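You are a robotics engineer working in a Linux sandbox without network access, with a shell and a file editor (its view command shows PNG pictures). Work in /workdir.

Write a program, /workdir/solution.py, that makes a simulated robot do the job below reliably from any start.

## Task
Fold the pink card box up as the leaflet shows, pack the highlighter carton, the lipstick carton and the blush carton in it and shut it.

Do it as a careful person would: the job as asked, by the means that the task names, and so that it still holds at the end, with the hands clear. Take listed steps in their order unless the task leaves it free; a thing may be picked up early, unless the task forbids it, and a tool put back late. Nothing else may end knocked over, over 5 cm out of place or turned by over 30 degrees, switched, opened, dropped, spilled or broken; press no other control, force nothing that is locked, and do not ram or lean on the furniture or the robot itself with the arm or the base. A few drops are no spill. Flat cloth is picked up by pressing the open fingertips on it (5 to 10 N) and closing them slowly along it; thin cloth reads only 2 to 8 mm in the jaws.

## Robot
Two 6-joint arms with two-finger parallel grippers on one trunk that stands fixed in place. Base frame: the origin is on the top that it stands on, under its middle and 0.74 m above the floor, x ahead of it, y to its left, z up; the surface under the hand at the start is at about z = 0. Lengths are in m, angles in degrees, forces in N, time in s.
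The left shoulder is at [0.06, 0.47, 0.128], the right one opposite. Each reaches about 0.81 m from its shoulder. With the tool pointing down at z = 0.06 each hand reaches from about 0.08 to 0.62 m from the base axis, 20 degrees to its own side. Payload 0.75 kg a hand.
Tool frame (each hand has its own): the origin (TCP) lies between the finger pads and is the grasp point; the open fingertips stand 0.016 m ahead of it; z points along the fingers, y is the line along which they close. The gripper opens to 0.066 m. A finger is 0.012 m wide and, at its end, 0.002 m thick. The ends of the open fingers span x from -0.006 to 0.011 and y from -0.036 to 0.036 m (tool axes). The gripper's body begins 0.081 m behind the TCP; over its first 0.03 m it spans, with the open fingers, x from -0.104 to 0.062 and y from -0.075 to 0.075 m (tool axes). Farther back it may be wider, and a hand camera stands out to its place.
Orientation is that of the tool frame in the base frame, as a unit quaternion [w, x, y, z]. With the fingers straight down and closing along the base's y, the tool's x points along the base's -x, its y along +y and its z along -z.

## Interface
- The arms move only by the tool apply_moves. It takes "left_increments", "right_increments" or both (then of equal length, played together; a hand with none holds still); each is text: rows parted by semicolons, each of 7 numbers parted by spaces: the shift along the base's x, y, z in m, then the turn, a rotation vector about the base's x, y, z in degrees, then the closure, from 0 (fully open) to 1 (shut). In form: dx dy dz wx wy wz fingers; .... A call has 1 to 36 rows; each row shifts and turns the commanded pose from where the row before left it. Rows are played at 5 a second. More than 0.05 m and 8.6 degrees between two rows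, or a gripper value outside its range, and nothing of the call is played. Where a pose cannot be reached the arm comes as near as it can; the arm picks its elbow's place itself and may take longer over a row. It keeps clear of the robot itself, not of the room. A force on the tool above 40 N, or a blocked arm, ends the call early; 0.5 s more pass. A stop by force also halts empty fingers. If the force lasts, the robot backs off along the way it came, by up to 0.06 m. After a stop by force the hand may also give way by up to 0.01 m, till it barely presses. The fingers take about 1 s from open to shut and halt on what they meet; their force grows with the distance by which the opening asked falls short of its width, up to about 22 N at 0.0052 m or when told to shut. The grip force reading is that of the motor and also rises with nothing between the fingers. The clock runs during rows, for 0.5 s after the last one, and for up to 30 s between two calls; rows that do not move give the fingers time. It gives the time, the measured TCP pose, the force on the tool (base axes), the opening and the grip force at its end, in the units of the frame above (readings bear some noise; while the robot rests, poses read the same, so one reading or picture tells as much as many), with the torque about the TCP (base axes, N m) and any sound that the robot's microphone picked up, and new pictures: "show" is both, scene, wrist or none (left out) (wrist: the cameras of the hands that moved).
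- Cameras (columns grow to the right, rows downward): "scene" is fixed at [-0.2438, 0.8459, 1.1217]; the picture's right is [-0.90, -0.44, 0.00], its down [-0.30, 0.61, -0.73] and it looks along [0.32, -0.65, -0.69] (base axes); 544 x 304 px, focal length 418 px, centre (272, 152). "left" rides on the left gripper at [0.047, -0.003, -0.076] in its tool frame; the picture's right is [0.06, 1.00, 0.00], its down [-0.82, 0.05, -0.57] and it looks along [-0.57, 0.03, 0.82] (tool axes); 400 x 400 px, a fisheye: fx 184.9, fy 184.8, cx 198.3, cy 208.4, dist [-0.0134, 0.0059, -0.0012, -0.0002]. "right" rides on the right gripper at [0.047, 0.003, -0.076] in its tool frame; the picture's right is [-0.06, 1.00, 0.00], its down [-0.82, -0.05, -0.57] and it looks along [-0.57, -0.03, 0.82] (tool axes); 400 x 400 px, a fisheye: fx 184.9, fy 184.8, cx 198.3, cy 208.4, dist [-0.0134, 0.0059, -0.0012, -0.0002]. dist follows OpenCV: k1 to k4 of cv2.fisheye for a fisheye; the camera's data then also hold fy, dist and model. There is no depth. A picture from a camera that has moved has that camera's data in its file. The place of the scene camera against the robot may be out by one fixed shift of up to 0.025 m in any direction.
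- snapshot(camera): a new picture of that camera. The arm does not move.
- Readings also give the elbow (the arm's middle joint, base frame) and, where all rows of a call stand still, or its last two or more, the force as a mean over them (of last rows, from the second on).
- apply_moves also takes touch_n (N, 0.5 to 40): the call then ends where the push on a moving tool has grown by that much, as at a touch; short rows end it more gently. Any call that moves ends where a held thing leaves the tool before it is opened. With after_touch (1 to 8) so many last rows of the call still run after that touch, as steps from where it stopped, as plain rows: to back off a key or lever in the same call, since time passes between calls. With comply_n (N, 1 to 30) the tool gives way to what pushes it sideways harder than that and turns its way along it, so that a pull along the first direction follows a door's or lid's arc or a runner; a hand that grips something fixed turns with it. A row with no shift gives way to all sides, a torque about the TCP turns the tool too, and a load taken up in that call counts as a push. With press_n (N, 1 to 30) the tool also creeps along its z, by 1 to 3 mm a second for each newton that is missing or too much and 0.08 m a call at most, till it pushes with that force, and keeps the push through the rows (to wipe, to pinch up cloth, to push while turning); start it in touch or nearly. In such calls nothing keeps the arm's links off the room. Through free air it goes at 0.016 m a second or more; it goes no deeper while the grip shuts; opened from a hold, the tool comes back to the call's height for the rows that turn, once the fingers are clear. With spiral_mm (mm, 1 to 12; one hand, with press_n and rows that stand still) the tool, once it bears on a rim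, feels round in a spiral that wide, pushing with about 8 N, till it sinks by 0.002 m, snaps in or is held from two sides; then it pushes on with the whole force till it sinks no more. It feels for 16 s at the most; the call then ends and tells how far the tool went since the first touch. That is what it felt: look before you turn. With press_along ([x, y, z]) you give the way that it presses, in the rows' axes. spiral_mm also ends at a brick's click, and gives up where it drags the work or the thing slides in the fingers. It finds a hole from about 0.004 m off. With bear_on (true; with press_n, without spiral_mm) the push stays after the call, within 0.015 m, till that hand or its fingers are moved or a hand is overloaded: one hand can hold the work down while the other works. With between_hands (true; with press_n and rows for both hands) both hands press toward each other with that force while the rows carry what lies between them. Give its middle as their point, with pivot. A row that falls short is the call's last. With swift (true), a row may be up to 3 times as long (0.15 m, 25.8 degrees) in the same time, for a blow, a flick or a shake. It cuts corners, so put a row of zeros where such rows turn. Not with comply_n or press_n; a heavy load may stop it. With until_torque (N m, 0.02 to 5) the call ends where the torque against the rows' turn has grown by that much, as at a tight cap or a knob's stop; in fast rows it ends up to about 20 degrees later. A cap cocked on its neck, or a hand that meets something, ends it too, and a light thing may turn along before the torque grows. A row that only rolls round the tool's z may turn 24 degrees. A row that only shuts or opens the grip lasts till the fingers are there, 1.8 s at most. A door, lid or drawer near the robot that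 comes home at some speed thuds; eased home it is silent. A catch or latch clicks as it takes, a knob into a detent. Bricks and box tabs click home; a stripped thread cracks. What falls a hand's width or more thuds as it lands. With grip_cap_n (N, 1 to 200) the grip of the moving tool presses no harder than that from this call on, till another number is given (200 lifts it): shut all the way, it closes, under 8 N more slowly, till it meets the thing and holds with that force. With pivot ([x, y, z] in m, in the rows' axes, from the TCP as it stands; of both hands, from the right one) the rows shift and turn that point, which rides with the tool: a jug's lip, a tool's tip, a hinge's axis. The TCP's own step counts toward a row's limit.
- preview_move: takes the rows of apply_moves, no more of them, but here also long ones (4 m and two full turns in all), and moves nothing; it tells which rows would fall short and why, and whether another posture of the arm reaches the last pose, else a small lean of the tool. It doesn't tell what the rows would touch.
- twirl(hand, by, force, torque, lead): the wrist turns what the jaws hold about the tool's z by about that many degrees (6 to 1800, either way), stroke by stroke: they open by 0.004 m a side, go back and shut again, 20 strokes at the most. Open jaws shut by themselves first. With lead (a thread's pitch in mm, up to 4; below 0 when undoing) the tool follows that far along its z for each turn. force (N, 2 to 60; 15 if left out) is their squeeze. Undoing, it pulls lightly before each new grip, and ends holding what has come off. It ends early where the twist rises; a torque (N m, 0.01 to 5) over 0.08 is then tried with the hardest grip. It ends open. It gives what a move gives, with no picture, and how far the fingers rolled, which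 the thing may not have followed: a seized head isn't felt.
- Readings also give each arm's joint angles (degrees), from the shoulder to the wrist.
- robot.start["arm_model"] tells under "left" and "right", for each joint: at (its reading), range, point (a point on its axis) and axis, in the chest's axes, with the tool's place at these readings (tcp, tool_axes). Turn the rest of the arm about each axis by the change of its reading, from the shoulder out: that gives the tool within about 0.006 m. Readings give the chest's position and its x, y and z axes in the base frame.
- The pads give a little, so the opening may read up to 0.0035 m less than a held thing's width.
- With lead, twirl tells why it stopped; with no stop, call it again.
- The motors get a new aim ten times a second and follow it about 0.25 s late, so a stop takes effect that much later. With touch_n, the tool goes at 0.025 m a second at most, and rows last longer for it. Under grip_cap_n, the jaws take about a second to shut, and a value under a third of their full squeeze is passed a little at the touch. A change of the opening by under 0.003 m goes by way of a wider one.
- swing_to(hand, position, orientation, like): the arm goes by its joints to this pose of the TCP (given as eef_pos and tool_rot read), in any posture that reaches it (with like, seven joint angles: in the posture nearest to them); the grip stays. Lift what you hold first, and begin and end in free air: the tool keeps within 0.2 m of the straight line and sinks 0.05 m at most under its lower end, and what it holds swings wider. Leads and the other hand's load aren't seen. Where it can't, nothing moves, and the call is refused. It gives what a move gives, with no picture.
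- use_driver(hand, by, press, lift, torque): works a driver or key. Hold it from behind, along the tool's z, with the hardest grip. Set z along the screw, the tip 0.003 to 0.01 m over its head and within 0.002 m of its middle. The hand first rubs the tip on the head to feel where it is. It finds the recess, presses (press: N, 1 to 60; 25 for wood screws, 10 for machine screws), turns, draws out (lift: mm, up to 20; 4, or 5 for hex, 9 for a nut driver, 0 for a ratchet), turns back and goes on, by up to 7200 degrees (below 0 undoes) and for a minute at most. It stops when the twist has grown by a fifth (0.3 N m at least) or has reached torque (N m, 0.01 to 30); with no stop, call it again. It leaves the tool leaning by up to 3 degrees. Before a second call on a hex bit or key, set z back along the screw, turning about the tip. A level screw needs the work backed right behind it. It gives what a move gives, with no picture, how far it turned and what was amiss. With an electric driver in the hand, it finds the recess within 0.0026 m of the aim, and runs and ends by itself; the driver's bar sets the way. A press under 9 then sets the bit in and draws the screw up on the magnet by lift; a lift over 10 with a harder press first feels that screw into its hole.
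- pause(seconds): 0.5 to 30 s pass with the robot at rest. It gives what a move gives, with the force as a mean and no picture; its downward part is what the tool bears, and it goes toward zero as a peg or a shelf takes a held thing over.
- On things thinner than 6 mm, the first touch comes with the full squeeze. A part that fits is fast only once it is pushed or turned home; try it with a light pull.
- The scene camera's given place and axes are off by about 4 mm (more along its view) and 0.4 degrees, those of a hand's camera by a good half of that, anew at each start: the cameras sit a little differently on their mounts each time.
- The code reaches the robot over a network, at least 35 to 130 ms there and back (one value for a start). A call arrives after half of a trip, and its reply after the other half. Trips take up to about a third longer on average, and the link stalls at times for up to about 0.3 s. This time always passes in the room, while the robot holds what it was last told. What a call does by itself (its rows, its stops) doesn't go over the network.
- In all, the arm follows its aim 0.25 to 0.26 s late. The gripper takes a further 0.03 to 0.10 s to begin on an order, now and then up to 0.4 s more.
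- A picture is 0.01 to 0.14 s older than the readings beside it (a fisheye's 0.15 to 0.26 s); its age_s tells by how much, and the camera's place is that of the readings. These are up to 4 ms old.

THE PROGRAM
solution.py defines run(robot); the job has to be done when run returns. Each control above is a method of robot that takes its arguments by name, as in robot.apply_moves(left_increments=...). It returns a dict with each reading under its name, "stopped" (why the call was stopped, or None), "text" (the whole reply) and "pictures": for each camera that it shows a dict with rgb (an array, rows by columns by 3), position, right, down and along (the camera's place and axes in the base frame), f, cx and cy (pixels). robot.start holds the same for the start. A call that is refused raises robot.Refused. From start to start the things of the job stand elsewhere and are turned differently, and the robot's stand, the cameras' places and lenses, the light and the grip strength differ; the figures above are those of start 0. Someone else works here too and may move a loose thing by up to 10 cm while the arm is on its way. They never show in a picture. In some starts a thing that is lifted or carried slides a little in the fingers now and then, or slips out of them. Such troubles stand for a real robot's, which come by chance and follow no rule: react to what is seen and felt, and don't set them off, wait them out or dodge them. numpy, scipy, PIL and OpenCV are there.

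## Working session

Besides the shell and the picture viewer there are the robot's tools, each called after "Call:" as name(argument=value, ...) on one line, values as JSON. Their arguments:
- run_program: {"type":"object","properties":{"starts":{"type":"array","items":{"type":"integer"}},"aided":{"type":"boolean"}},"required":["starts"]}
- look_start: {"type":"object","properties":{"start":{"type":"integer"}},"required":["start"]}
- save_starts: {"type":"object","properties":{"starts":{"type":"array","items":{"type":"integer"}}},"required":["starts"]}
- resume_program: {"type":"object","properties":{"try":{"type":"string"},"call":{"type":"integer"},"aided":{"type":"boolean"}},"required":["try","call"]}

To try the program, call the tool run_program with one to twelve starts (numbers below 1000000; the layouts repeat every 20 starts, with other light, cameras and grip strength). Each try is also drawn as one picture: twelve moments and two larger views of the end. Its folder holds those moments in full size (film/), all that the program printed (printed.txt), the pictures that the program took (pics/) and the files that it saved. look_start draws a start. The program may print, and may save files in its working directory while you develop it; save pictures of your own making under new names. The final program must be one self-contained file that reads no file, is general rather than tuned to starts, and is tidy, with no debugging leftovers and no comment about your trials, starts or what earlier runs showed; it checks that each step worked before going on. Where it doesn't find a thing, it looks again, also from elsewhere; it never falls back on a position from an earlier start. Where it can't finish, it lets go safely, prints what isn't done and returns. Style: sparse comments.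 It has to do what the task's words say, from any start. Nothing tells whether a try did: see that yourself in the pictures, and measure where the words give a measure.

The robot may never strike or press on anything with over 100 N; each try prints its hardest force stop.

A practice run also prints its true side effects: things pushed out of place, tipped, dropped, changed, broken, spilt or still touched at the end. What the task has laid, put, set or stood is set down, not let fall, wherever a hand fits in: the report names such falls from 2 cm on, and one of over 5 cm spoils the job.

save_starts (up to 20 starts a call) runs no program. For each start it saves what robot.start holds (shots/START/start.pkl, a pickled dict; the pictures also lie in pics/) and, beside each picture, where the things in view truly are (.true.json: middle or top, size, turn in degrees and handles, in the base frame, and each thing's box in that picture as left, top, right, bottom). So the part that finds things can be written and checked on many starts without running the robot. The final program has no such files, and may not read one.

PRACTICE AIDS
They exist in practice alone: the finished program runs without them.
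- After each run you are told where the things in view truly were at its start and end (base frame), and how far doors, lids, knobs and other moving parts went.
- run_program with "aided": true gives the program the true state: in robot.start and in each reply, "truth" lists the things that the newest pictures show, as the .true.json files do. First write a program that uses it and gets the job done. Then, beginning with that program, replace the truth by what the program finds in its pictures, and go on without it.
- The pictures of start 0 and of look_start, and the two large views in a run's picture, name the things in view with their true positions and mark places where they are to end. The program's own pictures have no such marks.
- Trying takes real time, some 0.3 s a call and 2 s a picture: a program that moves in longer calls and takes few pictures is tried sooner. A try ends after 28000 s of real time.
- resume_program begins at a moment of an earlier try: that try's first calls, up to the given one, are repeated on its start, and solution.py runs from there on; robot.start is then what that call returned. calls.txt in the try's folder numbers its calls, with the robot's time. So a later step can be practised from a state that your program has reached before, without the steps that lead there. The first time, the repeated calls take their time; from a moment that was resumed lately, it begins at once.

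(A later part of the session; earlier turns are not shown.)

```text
Not done: rolling over and locking the front wall; folding the lid's flap; folding the left wing; folding the right wing; raising the back wall; packing the lipstick carton; packing the highlighter carton; packing the blush carton; shutting the lid

start 563: the program ran to its end; ended at 974 s after 396 calls; force stops 0; side effects: none; picture: runs/053_start563/film.png
truly, at the start (base frame, m): pink card box middle [0.169, 0.031, 0.001], turned -102.0 degrees; highlighter carton middle [0.059, -0.241, 0.017], turned -84.0 degrees; pink card box inside top [0.171, 0.031, 0.003], turned -102.0 degrees; lipstick carton middle [0.147, -0.242, 0.019], turned -95.0 degrees; blush carton middle [0.235, -0.242, 0.017], turned -98.0 degrees; pink card box back wall middle [0.259, 0.012, 0.001], turned to -0.0 degrees (shut 90.0, open 0.0); pink card box lid middle [0.345, -0.005, 0.001], turned to -0.0 degrees (shut 90.0, open 0.0); pink card box right back ear middle [0.235, -0.102, 0.001], turned to 0.0 degrees (shut 90.0, open 0.0); pink card box right lid wing middle [0.326, -0.111, 0.001], turned to 0.0 degrees (shut 90.0, open 0.0); pink card box left back ear middle [0.282, 0.127, 0.001], turned to 0.0 degrees (shut 90.0, open 0.0); pink card box left lid wing middle [0.37, 0.099, 0.001], turned to 0.0 degrees (shut 90.0, open 0.0); pink card box lid flap middle [0.426, -0.022, 0.001], turned to 0.0 degrees (shut 90.0, open 0.0); pink card box right side middle [0.145, -0.084, 0.001], turned to -0.0 degrees (shut 90.0, open 0.0); pink card box left side middle [0.193, 0.146, 0.001], turned to -0.0 degrees (shut 90.0, open 0.0); white wash cloth middle [0.305, -0.442, 0.019],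 its own corners [[0.378, -0.394, 0.003], [0.371, -0.505, 0.003], [0.236, -0.401, 0.003], [0.378, -0.367, 0.013]], 36% lying open; pink card box front wall middle [0.079, 0.05, 0.001], turned to -0.0 degrees (shut 90.0, open 0.0)
truly, at the end (base frame, m): pink card box inside top [0.242, 0.027, 0.003], turned -9.0 degrees; narrow work board middle [0.147, -0.241, 0.004], turned -90.0 degrees; white wash cloth middle [0.305, -0.442, 0.019], its own corners [[0.378, -0.394, 0.003], [0.371, -0.505, 0.003], [0.236, -0.401, 0.003], [0.378, -0.367, 0.013]], 36% lying open; pink card box back wall middle [0.252, 0.092, 0.028], turned to 87.6 degrees (shut 90.0, open 0.0); pink card box wall top middle [0.232, -0.036, 0.054], turned to 83.5 degrees (shut 90.0, open 0.0); pink card box lid middle [0.243, 0.032, 0.054], turned to 91.9 degrees (shut 90.0, open 0.0); pink card box front wall middle [0.232, -0.039, 0.028], turned to 89.5 degrees (shut 90.0, open 0.0); pink card box inner wall middle [0.233, -0.033, 0.029], turned to 95.7 degrees (shut 90.0, open 0.0); pink card box lid flap middle [0.233, -0.029, 0.033], turned to 87.8 degrees (shut 90.0, open 0.0); pink card box left lid wing middle [0.156, 0.042, 0.035], turned to 89.3 degrees (shut 90.0, open 0.0); pink card box left side middle [0.152, 0.04, 0.028], turned to 90.2 degrees (shut 90.0, open 0.0); pink card box right side middle [0.332, 0.012, 0.028], turned to 89.9 degrees (shut 90.0, open 0.0); box leaflet middle [0.581, -0.022, 0.133], turned -84.0 degrees
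truly, parts that move: pink card box back wall turns from 90 (shut) to 0 (open) degrees: -0 at the start, -1.2 to 87.6 on the way, 87.6 at the end; pink card box lid turns from 90 (shut) to 0 (open) degrees: -0 at the start, -0.9 to 91.9 on the way, 91.9 at the end; pink card box right back ear turns from 90 (shut) to 0 (open) degrees: 0 at the start, -80.4 to 163 on the way, 89.5 at the end; pink card box right lid wing turns from 90 (shut) to 0 (open) degrees: 0 at the start, 0 to 172 on the way, 90.8 at the end; pink card box left back ear turns from 90 (shut) to 0 (open) degrees: 0 at the start, -80.3 to 161.7 on the way, 89.5 at the end; pink card box left lid wing turns from 90 (shut) to 0 (open) degrees: 0 at the start, 0 to 172 on the way, 89.3 at the end; pink card box lid flap turns from 90 (shut) to 0 (open) degrees: 0 at the start, 0 to 103.6 on the way, 87.8 at the end; pink card box right side turns from 90 (shut) to 0 (open) degrees: -0 at the start, -0 to 163.5 on the way, 89.9 at the end
The box is folded, packed and shut.

start 584: the program ran to its end; ended at 952 s after 398 calls; force stops 0; side effects: none; picture: runs/053_start584/film.png
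truly, at the start (base frame, m): pink card box middle [0.164, -0.012, 0.001], turned -99.0 degrees; highlighter carton middle [0.029, -0.322, 0.017], turned -84.0 degrees; pink card box inside top [0.166, -0.013, 0.003], turned -99.0 degrees; lipstick carton middle [0.117, -0.322, 0.019], turned -95.0 degrees; blush carton middle [0.205, -0.322, 0.017], turned -98.0 degrees; white wash cloth middle [0.305, -0.492, 0.019], its own corners [[0.377, -0.445, 0.003], [0.37, -0.555, 0.003], [0.236, -0.451, 0.003], [0.378, -0.417, 0.013]], 36% lying open; narrow work board middle [0.117, -0.322, 0.004], turned -90.0 degrees; pink card box right lid wing middle [0.328, -0.147, 0.001], turned to 0.0 degrees (shut 90.0, open 0.0); pink card box right back ear middle [0.236, -0.143, 0.001], turned to 0.0 degrees (shut 90.0, open 0.0); pink card box right side middle [0.146, -0.128, 0.001], turned to -0.0 degrees (shut 90.0, open 0.0); white tray middle [0.125, -0.712, 0.018], turned -90.0 degrees; lilac tray middle [0.44, -0.755, 0.018], turned -90.0 degrees; pink card box lid flap middle [0.424, -0.054, 0.001], turned to 0.0 degrees (shut 90.0, open 0.0); pink card box lid middle [0.342, -0.041, 0.001], turned to -0.0 degrees (shut 90.0, open 0.0); box leaflet middle [0.597, -0.09, 0.133], turned -87.0 degrees
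truly, at the end (base frame, m): pink card box inside top [0.246, 0.024, 0.003], turned -9.0 degrees; narrow work board middle [0.117, -0.322, 0.004], turned -90.0 degrees; pink card box back wall middle [0.256, 0.089, 0.028], turned to 87.6 degrees (shut 90.0, open 0.0); pink card box wall top middle [0.235, -0.039, 0.054], turned to 84.0 degrees (shut 90.0, open 0.0); white wash cloth middle [0.305, -0.492, 0.019], its own corners [[0.377, -0.445, 0.003], [0.37, -0.555, 0.003], [0.236, -0.451, 0.003], [0.378, -0.417, 0.013]], 36% lying open; pink card box lid middle [0.246, 0.029, 0.055], turned to 91.6 degrees (shut 90.0, open 0.0); pink card box front wall middle [0.235, -0.042, 0.028], turned to 89.5 degrees (shut 90.0, open 0.0); pink card box lid flap middle [0.236, -0.032, 0.033], turned to 88.1 degrees (shut 90.0, open 0.0); pink card box inner wall middle [0.236, -0.036, 0.029], turned to 95.2 degrees (shut 90.0, open 0.0); pink card box left lid wing middle [0.16, 0.04, 0.035], turned to 89.5 degrees (shut 90.0, open 0.0); pink card box left side middle [0.155, 0.038, 0.028], turned to 90.3 degrees (shut 90.0, open 0.0); pink card box right side middle [0.336, 0.008, 0.028], turned to 89.5 degrees (shut 90.0, open 0.0); box leaflet middle [0.597, -0.09, 0.133], turned -87.0 degrees
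truly, parts that move: pink card box right lid wing turns from 90 (shut) to 0 (open) degrees: 0 at the start, 0 to 172 on the way, 88.8 at the end; pink card box right back ear turns from 90 (shut) to 0 (open) degrees: 0 at the start, -80.4 to 162.1 on the way, 89.5 at the end; pink card box right side turns from 90 (shut) to 0 (open) degrees: -0 at the start, -0 to 163.4 on the way, 89.5 at the end; pink card box lid flap turns from 90 (shut) to 0 (open) degrees: 0 at the start, 0 to 106.1 on the way, 88.1 at the end; pink card box lid turns from 90 (shut) to 0 (open) degrees: -0 at the start, -5.7 to 91.6 on the way, 91.6 at the end; pink card box back wall turns from 90 (shut) to 0 (open) degrees: -0 at the start, -1.3 to 87.6 on the way, 87.6 at the end; pink card box right front ear turns from 90 (shut) to 0 (open) degrees: -0 at the start, -79.8 to 164.6 on the way, 89.6 at the end; pink card box front wall turns from 90 (shut) to 0 (open) degrees: -0 at the start, -0.1 to 90.5 on the way, 89.5 at the end
The box is folded, packed and shut.

start 605: the program ran to its end; ended at 982 s after 401 calls; force stops 0; side effects: none; picture: runs/053_start605/film.png
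truly, at the start (base frame, m): pink card box middle [0.19, -0.044, 0.001], turned -112.0 degrees; highlighter carton middle [0.047, -0.306, 0.017], turned -84.0 degrees; pink card box inside top [0.191, -0.045, 0.003], turned -112.0 degrees; lipstick carton middle [0.135, -0.306, 0.019], turned -95.0 degrees; blush carton middle [0.223, -0.307, 0.017], turned -98.0 degrees; pink card box left back ear middle [0.319, 0.029, 0.001], turned to 0.0 degrees (shut 90.0, open 0.0); pink card box back wall middle [0.275, -0.079, 0.001], turned to -0.0 degrees (shut 90.0, open 0.0); pink card box left side middle [0.234, 0.064, 0.001], turned to -0.0 degrees (shut 90.0, open 0.0); pink card box left lid wing middle [0.399, -0.015, 0.001], turned to 0.0 degrees (shut 90.0, open 0.0); pink card box lid middle [0.356, -0.113, 0.001], turned to -0.0 degrees (shut 90.0, open 0.0); white wash cloth middle [0.305, -0.492, 0.019], its own corners [[0.378, -0.444, 0.003], [0.371, -0.555, 0.003], [0.236, -0.451, 0.003], [0.378, -0.417, 0.013]], 36% lying open; pink card box left front ear middle [0.149, 0.099, 0.001], turned to -0.0 degrees (shut 90.0, open 0.0); pink card box front wall middle [0.104, -0.009, 0.001], turned to -0.0 degrees (shut 90.0, open 0.0); pink card box right back ear middle [0.229, -0.188, 0.001], turned to 0.0 degrees (shut 90.0, open 0.0); narrow work board middle [0.135, -0.306, 0.004], turned -90.0 degrees; pink card box lid flap middle [0.432, -0.144, 0.001], turned to 0.0 degrees (shut 90.0, open 0.0)
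truly, at the end (base frame, m): pink card box inside top [0.236, 0.025, 0.003], turned -10.0 degrees; narrow work board middle [0.135, -0.306, 0.004], turned -90.0 degrees; pink card box back wall middle [0.247, 0.089, 0.028], turned to 87.7 degrees (shut 90.0, open 0.0); pink card box wall top middle [0.224, -0.039, 0.054], turned to 83.8 degrees (shut 90.0, open 0.0); white wash cloth middle [0.305, -0.492, 0.019], its own corners [[0.378, -0.444, 0.003], [0.371, -0.555, 0.003], [0.236, -0.451, 0.003], [0.378, -0.417, 0.013]], 36% lying open; pink card box lid middle [0.237, 0.029, 0.053], turned to 92.7 degrees (shut 90.0, open 0.0); pink card box front wall middle [0.224, -0.042, 0.028], turned to 89.5 degrees (shut 90.0, open 0.0); pink card box inner wall middle [0.225, -0.036, 0.029], turned to 95.4 degrees (shut 90.0, open 0.0); pink card box lid flap middle [0.226, -0.032, 0.031], turned to 87.1 degrees (shut 90.0, open 0.0); pink card box left lid wing middle [0.15, 0.042, 0.034], turned to 89.8 degrees (shut 90.0, open 0.0); pink card box left side middle [0.146, 0.039, 0.028], turned to 90.0 degrees (shut 90.0, open 0.0); pink card box right side middle [0.325, 0.007, 0.028], turned to 89.8 degrees (shut 90.0, open 0.0); box leaflet middle [0.613, -0.126, 0.133], turned -91.0 degrees
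truly, parts that move: pink card box left back ear turns from 90 (shut) to 0 (open) degrees: 0 at the start, -80.4 to 161.7 on the way, 89.5 at the end; pink card box back wall turns from 90 (shut) to 0 (open) degrees: -0 at the start, -1.3 to 87.7 on the way, 87.7 at the end; pink card box left side turns from 90 (shut) to 0 (open) degrees: -0 at the start, -0 to 163.5 on the way, 90 at the end; pink card box left lid wing turns from 90 (shut) to 0 (open) degrees: 0 at the start, 0 to 172 on the way, 89.8 at the end; pink card box lid turns from 90 (shut) to 0 (open) degrees: -0 at the start, -2.6 to 92.7 on the way, 92.7 at the end; pink card box left front ear turns from 90 (shut) to 0 (open) degrees: -0 at the start, -79.9 to 162.1 on the way, 89.6 at the end; pink card box front wall turns from 90 (shut) to 0 (open) degrees: -0 at the start, -0.1 to 90.5 on the way, 89.5 at the end; pink card box right back ear turns from 90 (shut) to 0 (open) degrees: 0 at the start, -80.4 to 161.7 on the way, 89.5 at the end
The box is folded, packed and shut.

start 626: the program ran to its end; ended at 977 s after 391 calls; force stops 0; side effects: none; picture: runs/053_start626/film.png
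truly, at the start (base frame, m): pink card box middle [0.191, -0.034, 0.001], turned -85.0 degrees; highlighter carton middle [0.19, -0.258, 0.017], turned -78.0 degrees; pink card box inside top [0.192, -0.034, 0.003], turned -85.0 degrees; lipstick carton middle [0.278, -0.248, 0.019], turned -89.0 degrees; blush carton middle [0.365, -0.239, 0.017], turned -92.0 degrees; white wash cloth middle [0.305, -0.442, 0.019], its own corners [[0.377, -0.395, 0.003], [0.37, -0.505, 0.003], [0.236, -0.401, 0.003], [0.378, -0.367, 0.013]], 36% lying open; narrow work board middle [0.278, -0.248, 0.004], turned -84.0 degrees; pink card box right back ear middle [0.292, -0.143, 0.001], turned to 0.0 degrees (shut 90.0, open 0.0); pink card box right lid wing middle [0.382, -0.125, 0.001], turned to 0.0 degrees (shut 90.0, open 0.0); lilac tray middle [0.44, -0.705, 0.018], turned -90.0 degrees; pink card box right side middle [0.201, -0.151, 0.001], turned to -0.0 degrees (shut 90.0, open 0.0); pink card box left lid wing middle [0.364, 0.088, 0.001], turned to 0.0 degrees (shut 90.0, open 0.0); pink card box left back ear middle [0.272, 0.091, 0.001], turned to 0.0 degrees (shut 90.0, open 0.0)
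truly, at the end (base frame, m): pink card box inside top [0.238, 0.028, 0.003], turned -9.0 degrees; narrow work board middle [0.278, -0.248, 0.004], turned -84.0 degrees; white wash cloth middle [0.305, -0.442, 0.019], its own corners [[0.377, -0.395, 0.003], [0.37, -0.505, 0.003], [0.236, -0.401, 0.003], [0.378, -0.367, 0.013]], 36% lying open; pink card box back wall middle [0.248, 0.092, 0.028], turned to 87.7 degrees (shut 90.0, open 0.0); pink card box wall top middle [0.227, -0.036, 0.054], turned to 83.8 degrees (shut 90.0, open 0.0); pink card box lid middle [0.238, 0.033, 0.053], turned to 93.3 degrees (shut 90.0, open 0.0); pink card box front wall middle [0.227, -0.038, 0.028], turned to 89.5 degrees (shut 90.0, open 0.0); pink card box inner wall middle [0.228, -0.032, 0.029], turned to 95.4 degrees (shut 90.0, open 0.0); pink card box lid flap middle [0.228, -0.028, 0.029], turned to 86.5 degrees (shut 90.0, open 0.0); pink card box left lid wing middle [0.152, 0.044, 0.033], turned to 89.3 degrees (shut 90.0, open 0.0); pink card box left side middle [0.147, 0.042, 0.028], turned to 89.6 degrees (shut 90.0, open 0.0); pink card box right side middle [0.328, 0.012, 0.028], turned to 89.6 degrees (shut 90.0, open 0.0); box leaflet middle [0.584, 0.01, 0.133], turned -86.0 degrees
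truly, parts that move: pink card box right back ear turns from 90 (shut) to 0 (open) degrees: 0 at the start, -80.4 to 162.3 on the way, 89.5 at the end; pink card box right lid wing turns from 90 (shut) to 0 (open) degrees: 0 at the start, 0 to 172 on the way, 89.9 at the end; pink card box right side turns from 90 (shut) to 0 (open) degrees: -0 at the start, -0 to 163.2 on the way, 89.6 at the end; pink card box left lid wing turns from 90 (shut) to 0 (open) degrees: 0 at the start, 0 to 172 on the way, 89.3 at the end; pink card box left back ear turns from 90 (shut) to 0 (open) degrees: 0 at the start, -80.4 to 162.2 on the way, 89.5 at the end; pink card box right front ear turns from 90 (shut) to 0 (open) degrees: -0 at the start, -79.2 to 163.1 on the way, 89.6 at the end; pink card box back wall turns from 90 (shut) to 0 (open) degrees: -0 at the start, -1.2 to 87.7 on the way, 87.7 at the end; pink card box lid turns from 90 (shut) to 0 (open) degrees: -0 at the start, -0.4 to 93.3 on the way, 93.3 at the end
The box is folded, packed and shut.

start 648: the program ran to its end; ended at 995 s after 399 calls; force stops 0; side effects: none; picture: runs/053_start648/film.png
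truly, at the start (base frame, m): pink card box middle [0.155, -0.092, 0.001], turned -103.0 degrees; highlighter carton middle [0.054, -0.334, 0.017], turned -80.0 degrees; pink card box inside top [0.156, -0.092, 0.003], turned -103.0 degrees; lipstick carton middle [0.141, -0.329, 0.019], turned -91.0 degrees; blush carton middle [0.229, -0.323, 0.017], turned -94.0 degrees; white wash cloth middle [0.305, -0.492, 0.019], its own corners [[0.377, -0.445, 0.003], [0.37, -0.555, 0.003], [0.236, -0.451, 0.003], [0.378, -0.417, 0.013]], 36% lying open; pink card box right lid wing middle [0.309, -0.237, 0.001], turned to 0.0 degrees (shut 90.0, open 0.0); narrow work board middle [0.141, -0.329, 0.004], turned -86.0 degrees; pink card box right back ear middle [0.217, -0.227, 0.001], turned to 0.0 degrees (shut 90.0, open 0.0); pink card box lid flap middle [0.411, -0.151, 0.001], turned to 0.0 degrees (shut 90.0, open 0.0); pink card box lid middle [0.329, -0.132, 0.001], turned to -0.0 degrees (shut 90.0, open 0.0); lilac tray middle [0.44, -0.755, 0.018], turned -90.0 degrees; pink card box right side middle [0.128, -0.207, 0.001], turned to -0.0 degrees (shut 90.0, open 0.0); white tray middle [0.125, -0.712, 0.018], turned -90.0 degrees; pink card box back wall middle [0.244, -0.113, 0.001], turned to -0.0 degrees (shut 90.0, open 0.0)
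truly, at the end (base frame, m): pink card box inside top [0.243, 0.025, 0.003], turned -10.0 degrees; narrow work board middle [0.142, -0.329, 0.004], turned -86.0 degrees; pink card box back wall middle [0.255, 0.089, 0.028], turned to 87.7 degrees (shut 90.0, open 0.0); pink card box wall top middle [0.232, -0.039, 0.054], turned to 83.8 degrees (shut 90.0, open 0.0); white wash cloth middle [0.305, -0.492, 0.019], its own corners [[0.377, -0.445, 0.003], [0.37, -0.555, 0.003], [0.236, -0.451, 0.003], [0.378, -0.417, 0.013]], 36% lying open; pink card box lid middle [0.244, 0.03, 0.052], turned to 93.5 degrees (shut 90.0, open 0.0); pink card box front wall middle [0.231, -0.041, 0.028], turned to 89.5 degrees (shut 90.0, open 0.0); pink card box inner wall middle [0.232, -0.035, 0.029], turned to 95.4 degrees (shut 90.0, open 0.0); pink card box lid flap middle [0.233, -0.032, 0.029], turned to 86.4 degrees (shut 90.0, open 0.0); pink card box left lid wing middle [0.158, 0.042, 0.033], turned to 90.1 degrees (shut 90.0, open 0.0); pink card box left side middle [0.153, 0.039, 0.028], turned to 89.8 degrees (shut 90.0, open 0.0); pink card box right side middle [0.333, 0.007, 0.028], turned to 89.7 degrees (shut 90.0, open 0.0); box leaflet middle [0.581, 0.036, 0.133], turned -88.0 degrees
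truly, parts that move: pink card box right lid wing turns from 90 (shut) to 0 (open) degrees: 0 at the start, 0 to 172 on the way, 89.5 at the end; pink card box right back ear turns from 90 (shut) to 0 (open) degrees: 0 at the start, -80.3 to 161.5 on the way, 89.5 at the end; pink card box lid flap turns from 90 (shut) to 0 (open) degrees: 0 at the start, 0 to 100.3 on the way, 86.4 at the end; pink card box lid turns from 90 (shut) to 0 (open) degrees: -0 at the start, -1.8 to 93.5 on the way, 93.5 at the end; pink card box right side turns from 90 (shut) to 0 (open) degrees: -0 at the start, -0 to 163.4 on the way, 89.7 at the end; pink card box back wall turns from 90 (shut) to 0 (open) degrees: -0 at the start, -1.2 to 87.7 on the way, 87.7 at the end; pink card box right front ear turns from 90 (shut) to 0 (open) degrees: -0 at the start, -79.9 to 162.6 on the way, 89.6 at the end; pink card box left lid wing turns from 90 (shut) to 0 (open) degrees: 0 at the start, 0 to 172 on the way, 90.1 at the end
While packing the highlighter carton: the highlighter carton seems to have been moved
The box is folded, packed and shut.

start 672: the program ran to its end; ended at 1018 s after 415 calls; force stops 0; side effects: none; picture: runs/053_start672/film.png
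truly, at the start (base frame, m): pink card box middle [0.168, -0.041, 0.001], turned -66.0 degrees; highlighter carton middle [0.028, -0.312, 0.017], turned -84.0 degrees; pink card box inside top [0.17, -0.04, 0.003], turned -66.0 degrees; lipstick carton middle [0.116, -0.311, 0.019], turned -95.0 degrees; blush carton middle [0.204, -0.311, 0.017], turned -98.0 degrees; white wash cloth middle [0.305, -0.492, 0.019], its own corners [[0.378, -0.444, 0.003], [0.371, -0.555, 0.003], [0.236, -0.451, 0.003], [0.378, -0.417, 0.013]], 36% lying open; narrow work board middle [0.116, -0.311, 0.004], turned -90.0 degrees; pink card box right side middle [0.215, -0.149, 0.001], turned to -0.0 degrees (shut 90.0, open 0.0); lilac tray middle [0.44, -0.755, 0.018], turned -90.0 degrees; pink card box right back ear middle [0.299, -0.112, 0.001], turned to 0.0 degrees (shut 90.0, open 0.0); pink card box right front ear middle [0.131, -0.185, 0.001], turned to -0.0 degrees (shut 90.0, open 0.0)
truly, at the end (base frame, m): pink card box inside top [0.243, 0.027, 0.003], turned -10.0 degrees; narrow work board middle [0.116, -0.311, 0.004], turned -90.0 degrees; pink card box back wall middle [0.255, 0.091, 0.028], turned to 87.7 degrees (shut 90.0, open 0.0); white wash cloth middle [0.305, -0.492, 0.019], its own corners [[0.378, -0.444, 0.003], [0.371, -0.555, 0.003], [0.236, -0.451, 0.003], [0.378, -0.417, 0.013]], 36% lying open; pink card box wall top middle [0.232, -0.037, 0.054], turned to 83.1 degrees (shut 90.0, open 0.0); pink card box lid middle [0.244, 0.031, 0.053], turned to 93.1 degrees (shut 90.0, open 0.0); pink card box front wall middle [0.232, -0.04, 0.028], turned to 89.5 degrees (shut 90.0, open 0.0); pink card box inner wall middle [0.233, -0.034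, 0.029], turned to 96.0 degrees (shut 90.0, open 0.0); pink card box lid flap middle [0.234, -0.03, 0.03], turned to 86.7 degrees (shut 90.0, open 0.0); pink card box left lid wing middle [0.158, 0.044, 0.033], turned to 89.3 degrees (shut 90.0, open 0.0); pink card box left side middle [0.153, 0.041, 0.028], turned to 89.6 degrees (shut 90.0, open 0.0); pink card box right side middle [0.333, 0.01, 0.028], turned to 89.4 degrees (shut 90.0, open 0.0); box leaflet middle [0.605, -0.036, 0.133], turned -92.0 degrees
truly, parts that move: pink card box right side turns from 90 (shut) to 0 (open) degrees: -0 at the start, -0 to 163.4 on the way, 89.4 at the end; pink card box right back ear turns from 90 (shut) to 0 (open) degrees: 0 at the start, -80.4 to 162.4 on the way, 89.5 at the end; pink card box right front ear turns from 90 (shut) to 0 (open) degrees: -0 at the start, -79.6 to 162.9 on the way, 89.6 at the end; pink card box right lid wing turns from 90 (shut) to 0 (open) degrees: 0 at the start, 0 to 170.8 on the way, 89.6 at the end; pink card box front wall turns from 90 (shut) to 0 (open) degrees: -0 at the start, -0.1 to 90.5 on the way, 89.5 at the end; pink card box back wall turns from 90 (shut) to 0 (open) degrees: -0 at the start, -1.3 to 87.7 on the way, 87.7 at the end; pink card box wall top turns from 90 (shut) to 0 (open) degrees: -0 at the start, -0 to 98.2 on the way, 83.1 at the end; pink card box inner wall turns from 90 (shut) to 0 (open) degrees: -0 at the start, -0 to 106 on the way, 96 at the end
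The box is folded, packed and shut.

start 694: the program ran to its end; ended at 990 s after 403 calls; force stops 0; side effects: none; picture: runs/053_start694/film.png
truly, at the start (base frame, m): pink card box middle [0.155, 0.01, 0.001], turned -113.0 degrees; highlighter carton middle [0.027, -0.253, 0.017], turned -83.0 degrees; pink card box inside top [0.156, 0.009, 0.003], turned -113.0 degrees; lipstick carton middle [0.115, -0.252, 0.019], turned -94.0 degrees; blush carton middle [0.203, -0.25, 0.017], turned -97.0 degrees; white wash cloth middle [0.305, -0.442, 0.019], its own corners [[0.378, -0.394, 0.003], [0.371, -0.505, 0.003], [0.236, -0.401, 0.003], [0.378, -0.367, 0.013]], 36% lying open; narrow work board middle [0.115, -0.252, 0.004], turned -89.0 degrees; pink card box right lid wing middle [0.28, -0.161, 0.001], turned to 0.0 degrees (shut 90.0, open 0.0); pink card box right back ear middle [0.192, -0.134, 0.001], turned to 0.0 degrees (shut 90.0, open 0.0); white tray middle [0.125, -0.662, 0.018], turned -90.0 degrees; pink card box lid flap middle [0.396, -0.095, 0.001], turned to 0.0 degrees (shut 90.0, open 0.0); pink card box left side middle [0.202, 0.118, 0.001], turned to -0.0 degrees (shut 90.0, open 0.0)
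truly, at the end (base frame, m): pink card box inside top [0.241, 0.028, 0.003], turned -9.0 degrees; white wash cloth middle [0.305, -0.442, 0.019], its own corners [[0.378, -0.394, 0.003], [0.371, -0.505, 0.003], [0.236, -0.401, 0.003], [0.378, -0.367, 0.013]], 36% lying open; narrow work board middle [0.115, -0.251, 0.004], turned -89.0 degrees; pink card box back wall middle [0.252, 0.092, 0.028], turned to 87.7 degrees (shut 90.0, open 0.0); pink card box wall top middle [0.23, -0.035, 0.054], turned to 83.6 degrees (shut 90.0, open 0.0); pink card box lid middle [0.242, 0.033, 0.053], turned to 93.2 degrees (shut 90.0, open 0.0); pink card box front wall middle [0.23, -0.038, 0.028], turned to 89.5 degrees (shut 90.0, open 0.0); pink card box inner wall middle [0.231, -0.032, 0.029], turned to 95.6 degrees (shut 90.0, open 0.0); pink card box lid flap middle [0.232, -0.028, 0.03], turned to 86.6 degrees (shut 90.0, open 0.0); pink card box left lid wing middle [0.155, 0.044, 0.033], turned to 89.9 degrees (shut 90.0, open 0.0); pink card box left side middle [0.151, 0.042, 0.028], turned to 89.8 degrees (shut 90.0, open 0.0); pink card box right side middle [0.331, 0.012, 0.028], turned to 89.7 degrees (shut 90.0, open 0.0); box leaflet middle [0.597, 0.027, 0.133], turned -88.0 degrees
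truly, parts that move: pink card box right lid wing turns from 90 (shut) to 0 (open) degrees: 0 at the start, 0 to 170.9 on the way, 89.7 at the end; pink card box right back ear turns from 90 (shut) to 0 (open) degrees: 0 at the start, -80.4 to 162 on the way, 89.5 at the end; pink card box lid flap turns from 90 (shut) to 0 (open) degrees: 0 at the start, 0 to 103.5 on the way, 86.6 at the end; pink card box left side turns from 90 (shut) to 0 (open) degrees: -0 at the start, -0 to 163.4 on the way, 89.8 at the end; pink card box lid turns from 90 (shut) to 0 (open) degrees: -0 at the start, -0.7 to 93.2 on the way, 93.2 at the end; pink card box right side turns from 90 (shut) to 0 (open) degrees: -0 at the start, -0 to 163.2 on the way, 89.7 at the end; pink card box back wall turns from 90 (shut) to 0 (open) degrees: -0 at the start, -1.2 to 87.7 on the way, 87.7 at the end; pink card box right front ear turns from 90 (shut) to 0 (open) degrees: -0 at the start, -79.6 to 162.2 on the way, 89.6 at the end
The box is folded, packed and shut.

start 715: the program ran to its end; ended at 972 s after 384 calls; force stops 0; side effects: none; picture: runs/053_start715/film.png
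truly, at the start (base frame, m): pink card box middle [0.145, -0.047, 0.001], turned -79.0 degrees; highlighter carton middle [0.169, -0.297, 0.017], turned -81.0 degrees; pink card box inside top [0.147, -0.046, 0.003], turned -79.0 degrees; lipstick carton middle [0.257, -0.293, 0.019], turned -92.0 degrees; blush carton middle [0.345, -0.288, 0.017], turned -95.0 degrees; white wash cloth middle [0.305, -0.492, 0.019], its own corners [[0.377, -0.445, 0.003], [0.37, -0.555, 0.003], [0.236, -0.451, 0.003], [0.378, -0.417, 0.013]], 36% lying open; narrow work board middle [0.257, -0.293, 0.004], turned -87.0 degrees; pink card box right back ear middle [0.258, -0.144, 0.001], turned to 0.0 degrees (shut 90.0, open 0.0); pink card box right side middle [0.168, -0.162, 0.001], turned to -0.0 degrees (shut 90.0, open 0.0); pink card box right lid wing middle [0.345, -0.116, 0.001], turned to 0.0 degrees (shut 90.0, open 0.0); white tray middle [0.125, -0.712, 0.018], turned -90.0 degrees; lilac tray middle [0.44, -0.755, 0.018], turned -90.0 degrees; pink card box right front ear middle [0.078, -0.179, 0.001], turned to -0.0 degrees (shut 90.0, open 0.0)
truly, at the end (base frame, m): pink card box inside top [0.242, 0.022, 0.003], turned -10.0 degrees; narrow work board middle [0.257, -0.292, 0.004], turned -87.0 degrees; pink card box back wall middle [0.253, 0.086, 0.028], turned to 87.6 degrees (shut 90.0, open 0.0); white wash cloth middle [0.305, -0.492, 0.019], its own corners [[0.377, -0.445, 0.003], [0.37, -0.555, 0.003], [0.236, -0.451, 0.003], [0.378, -0.417, 0.013]], 36% lying open; pink card box wall top middle [0.231, -0.042, 0.054], turned to 83.8 degrees (shut 90.0, open 0.0); pink card box lid middle [0.243, 0.027, 0.054], turned to 92.3 degrees (shut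 90.0, open 0.0); pink card box front wall middle [0.231, -0.044, 0.028], turned to 89.5 degrees (shut 90.0, open 0.0); pink card box inner wall middle [0.232, -0.038, 0.029], turned to 95.4 degrees (shut 90.0, open 0.0); pink card box lid flap middle [0.232, -0.034, 0.032], turned to 87.4 degrees (shut 90.0, open 0.0); pink card box left lid wing middle [0.156, 0.039, 0.034], turned to 89.5 degrees (shut 90.0, open 0.0); pink card box left side middle [0.152, 0.036, 0.028], turned to 90.0 degrees (shut 90.0, open 0.0); pink card box right side middle [0.332, 0.005, 0.028], turned to 89.6 degrees (shut 90.0, open 0.0); box leaflet middle [0.586, -0.015, 0.133], turned -97.0 degrees
truly, parts that move: pink card box right back ear turns from 90 (shut) to 0 (open) degrees: 0 at the start, -80.4 to 161.6 on the way, 89.5 at the end; pink card box right side turns from 90 (shut) to 0 (open) degrees: -0 at the start, -0 to 163 on the way, 89.6 at the end; pink card box right lid wing turns from 90 (shut) to 0 (open) degrees: 0 at the start, 0 to 172 on the way, 89.2 at the end; pink card box right front ear turns from 90 (shut) to 0 (open) degrees: -0 at the start, -78.7 to 162.6 on the way, 89.6 at the end; pink card box back wall turns from 90 (shut) to 0 (open) degrees: -0 at the start, -1.2 to 87.6 on the way, 87.6 at the end; pink card box lid turns from 90 (shut) to 0 (open) degrees: -0 at the start, -4.5 to 92.4 on the way, 92.3 at the end; pink card box front wall turns from 90 (shut) to 0 (open) degrees: -0 at the start, -0.1 to 90.5 on the way, 89.5 at the end; pink card box lid flap turns from 90 (shut) to 0 (open) degrees: 0 at the start, 0 to 101.3 on the way, 87.4 at the end
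The box is folded, packed and shut.

start 739: the program ran to its end; ended at 967 s after 390 calls; force stops 0; side effects: none; picture: runs/053_start739/film.png
truly, at the start (base frame, m): pink card box middle [0.161, -0.035, 0.001], turned -80.0 degrees; highlighter carton middle [0.086, -0.31, 0.017], turned -85.0 degrees; pink card box inside top [0.162, -0.035, 0.003], turned -80.0 degrees; lipstick carton middle [0.174, -0.312, 0.019], turned -96.0 degrees; blush carton middle [0.262, -0.314, 0.017], turned -99.0 degrees; pink card box back wall middle [0.251, -0.018, 0.001], turned to -0.0 degrees (shut 90.0, open 0.0); pink card box lid middle [0.337, -0.003, 0.001], turned to -0.0 degrees (shut 90.0, open 0.0); pink card box left lid wing middle [0.321, 0.103, 0.001], turned to 0.0 degrees (shut 90.0, open 0.0); pink card box left back ear middle [0.23, 0.097, 0.001], turned to 0.0 degrees (shut 90.0, open 0.0); pink card box right lid wing middle [0.36, -0.107, 0.001], turned to 0.0 degrees (shut 90.0, open 0.0); pink card box right back ear middle [0.272, -0.134, 0.001], turned to 0.0 degrees (shut 90.0, open 0.0); pink card box lid flap middle [0.419, 0.012, 0.001], turned to 0.0 degrees (shut 90.0, open 0.0); pink card box left side middle [0.14, 0.081, 0.001], turned to -0.0 degrees (shut 90.0, open 0.0); white wash cloth middle [0.305, -0.492, 0.019], its own corners [[0.377, -0.445, 0.003], [0.37, -0.555, 0.003], [0.236, -0.451, 0.003], [0.378, -0.417, 0.013]], 36% lying open; pink card box right side middle [0.182, -0.151, 0.001], turned to -0.0 degrees (shut 90.0, open 0.0); pink card box front wall middle [0.07, -0.051, 0.001], turned to -0.0 degrees (shut 90.0, open 0.0)
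truly, at the end (base frame, m): pink card box inside top [0.239, 0.027, 0.003], turned -10.0 degrees; narrow work board middle [0.174, -0.312, 0.004], turned -91.0 degrees; pink card box back wall middle [0.251, 0.091, 0.028], turned to 87.7 degrees (shut 90.0, open 0.0); white wash cloth middle [0.305, -0.492, 0.019], its own corners [[0.377, -0.445, 0.003], [0.37, -0.555, 0.003], [0.236, -0.451, 0.003], [0.378, -0.417, 0.013]], 36% lying open; pink card box wall top middle [0.228, -0.036, 0.054], turned to 83.7 degrees (shut 90.0, open 0.0); pink card box lid middle [0.24, 0.032, 0.053], turned to 92.8 degrees (shut 90.0, open 0.0); pink card box front wall middle [0.228, -0.039, 0.028], turned to 89.5 degrees (shut 90.0, open 0.0); pink card box inner wall middle [0.229, -0.033, 0.029], turned to 95.5 degrees (shut 90.0, open 0.0); pink card box lid flap middle [0.23, -0.029, 0.031], turned to 87.0 degrees (shut 90.0, open 0.0); pink card box left lid wing middle [0.154, 0.044, 0.034], turned to 89.6 degrees (shut 90.0, open 0.0); pink card box left side middle [0.149, 0.041, 0.028], turned to 89.9 degrees (shut 90.0, open 0.0); pink card box right side middle [0.329, 0.01, 0.028], turned to 89.8 degrees (shut 90.0, open 0.0); box leaflet middle [0.585, -0.093, 0.133], turned -83.0 degrees
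truly, parts that move: pink card box back wall turns from 90 (shut) to 0 (open) degrees: -0 at the start, -1.2 to 87.7 on the way, 87.7 at the end; pink card box lid turns from 90 (shut) to 0 (open) degrees: -0 at the start, -2.4 to 92.8 on the way, 92.8 at the end; pink card box left lid wing turns from 90 (shut) to 0 (open) degrees: 0 at the start, 0 to 172 on the way, 89.6 at the end; pink card box left back ear turns from 90 (shut) to 0 (open) degrees: 0 at the start, -80.4 to 161.8 on the way, 89.5 at the end; pink card box right lid wing turns from 90 (shut) to 0 (open) degrees: 0 at the start, 0 to 172 on the way, 89.6 at the end; pink card box right back ear turns from 90 (shut) to 0 (open) degrees: 0 at the start, -80.4 to 161.9 on the way, 89.5 at the end; pink card box lid flap turns from 90 (shut) to 0 (open) degrees: 0 at the start, 0 to 103.3 on the way, 87 at the end; pink card box left side turns from 90 (shut) to 0 (open) degrees: -0 at the start, -0 to 163.5 on the way, 89.9 at the end
The box is folded, packed and shut.
```

```bash
cd /workdir && ls && ls runs | tail -15 && wc -l src/*.py && cat runs/053_start542/printed.txt | head -30 && tail -40 runs/053_start542/calls.txt | cut -c1-260
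```

```text
exp
keep
mk
mk_old
pa
pics
pr
ps
py
runs
shots
solution.py
src
start0
tools
v
052_start404
052_start408
052_start7432
053_start500
053_start521
053_start542
053_start563
053_start584
053_start605
053_start626
053_start648
053_start672
053_start694
053_start715
053_start739
  126 src/arm.py
   88 src/base0.py
   87 src/base1.py
   56 src/box.py
   72 src/dev.py
   78 src/dev_old.py
  461 src/job.py
  130 src/kin.py
  203 src/rig.py
  316 src/see.py
 1617 total
While rolling over and locking the front wall: stopped in row 19 (left hand): the held thing left the tool; the commanded pose is now the measured one
While rolling over and locking the front wall: the right hand cannot reach [230. -41. 103.]
While rolling over and locking the front wall: the right hand cannot reach [229. -41. 103.]
While rolling over and locking the front wall: the right hand cannot reach [228. -41. 103.]
Not done: rolling over and locking the front wall; folding the lid's flap; folding the left wing; folding the right wing; raising the back wall; packing the lipstick carton; packing the highlighter carton; packing the blush carton; shutting the lid
121 382.0 s apply_moves
122 387.3 s apply_moves
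123 390.9 s apply_moves
124 394.3 s apply_moves
125 397.7 s apply_moves
126 401.2 s apply_moves
127 405.4 s apply_moves
128 407.8 s apply_moves
129 408.7 s apply_moves
130 413.2 s apply_moves
131 415.5 s apply_moves
132 421.1 s apply_moves
133 422.0 s swing_to
134 424.2 s apply_moves
135 428.2 s apply_moves
136 429.1 s swing_to
137 432.7 s apply_moves
138 435.9 s apply_moves
139 439.4 s apply_moves
140 442.8 s apply_moves
141 444.2 s apply_moves
142 445.1 s apply_moves
143 447.3 s apply_moves
144 451.7 s apply_moves
145 455.3 s apply_moves
146 458.5 s apply_moves
147 462.0 s apply_moves
148 465.7 s apply_moves
149 467.1 s apply_moves
150 467.9 s apply_moves
151 470.4 s apply_moves
152 474.8 s apply_moves
153 478.4 s apply_moves
154 481.6 s apply_moves
155 485.1 s apply_moves
156 488.5 s apply_moves
157 489.9 s apply_moves
158 490.7 s apply_moves
159 492.9 s apply_moves
160 497.3 s apply_moves
```

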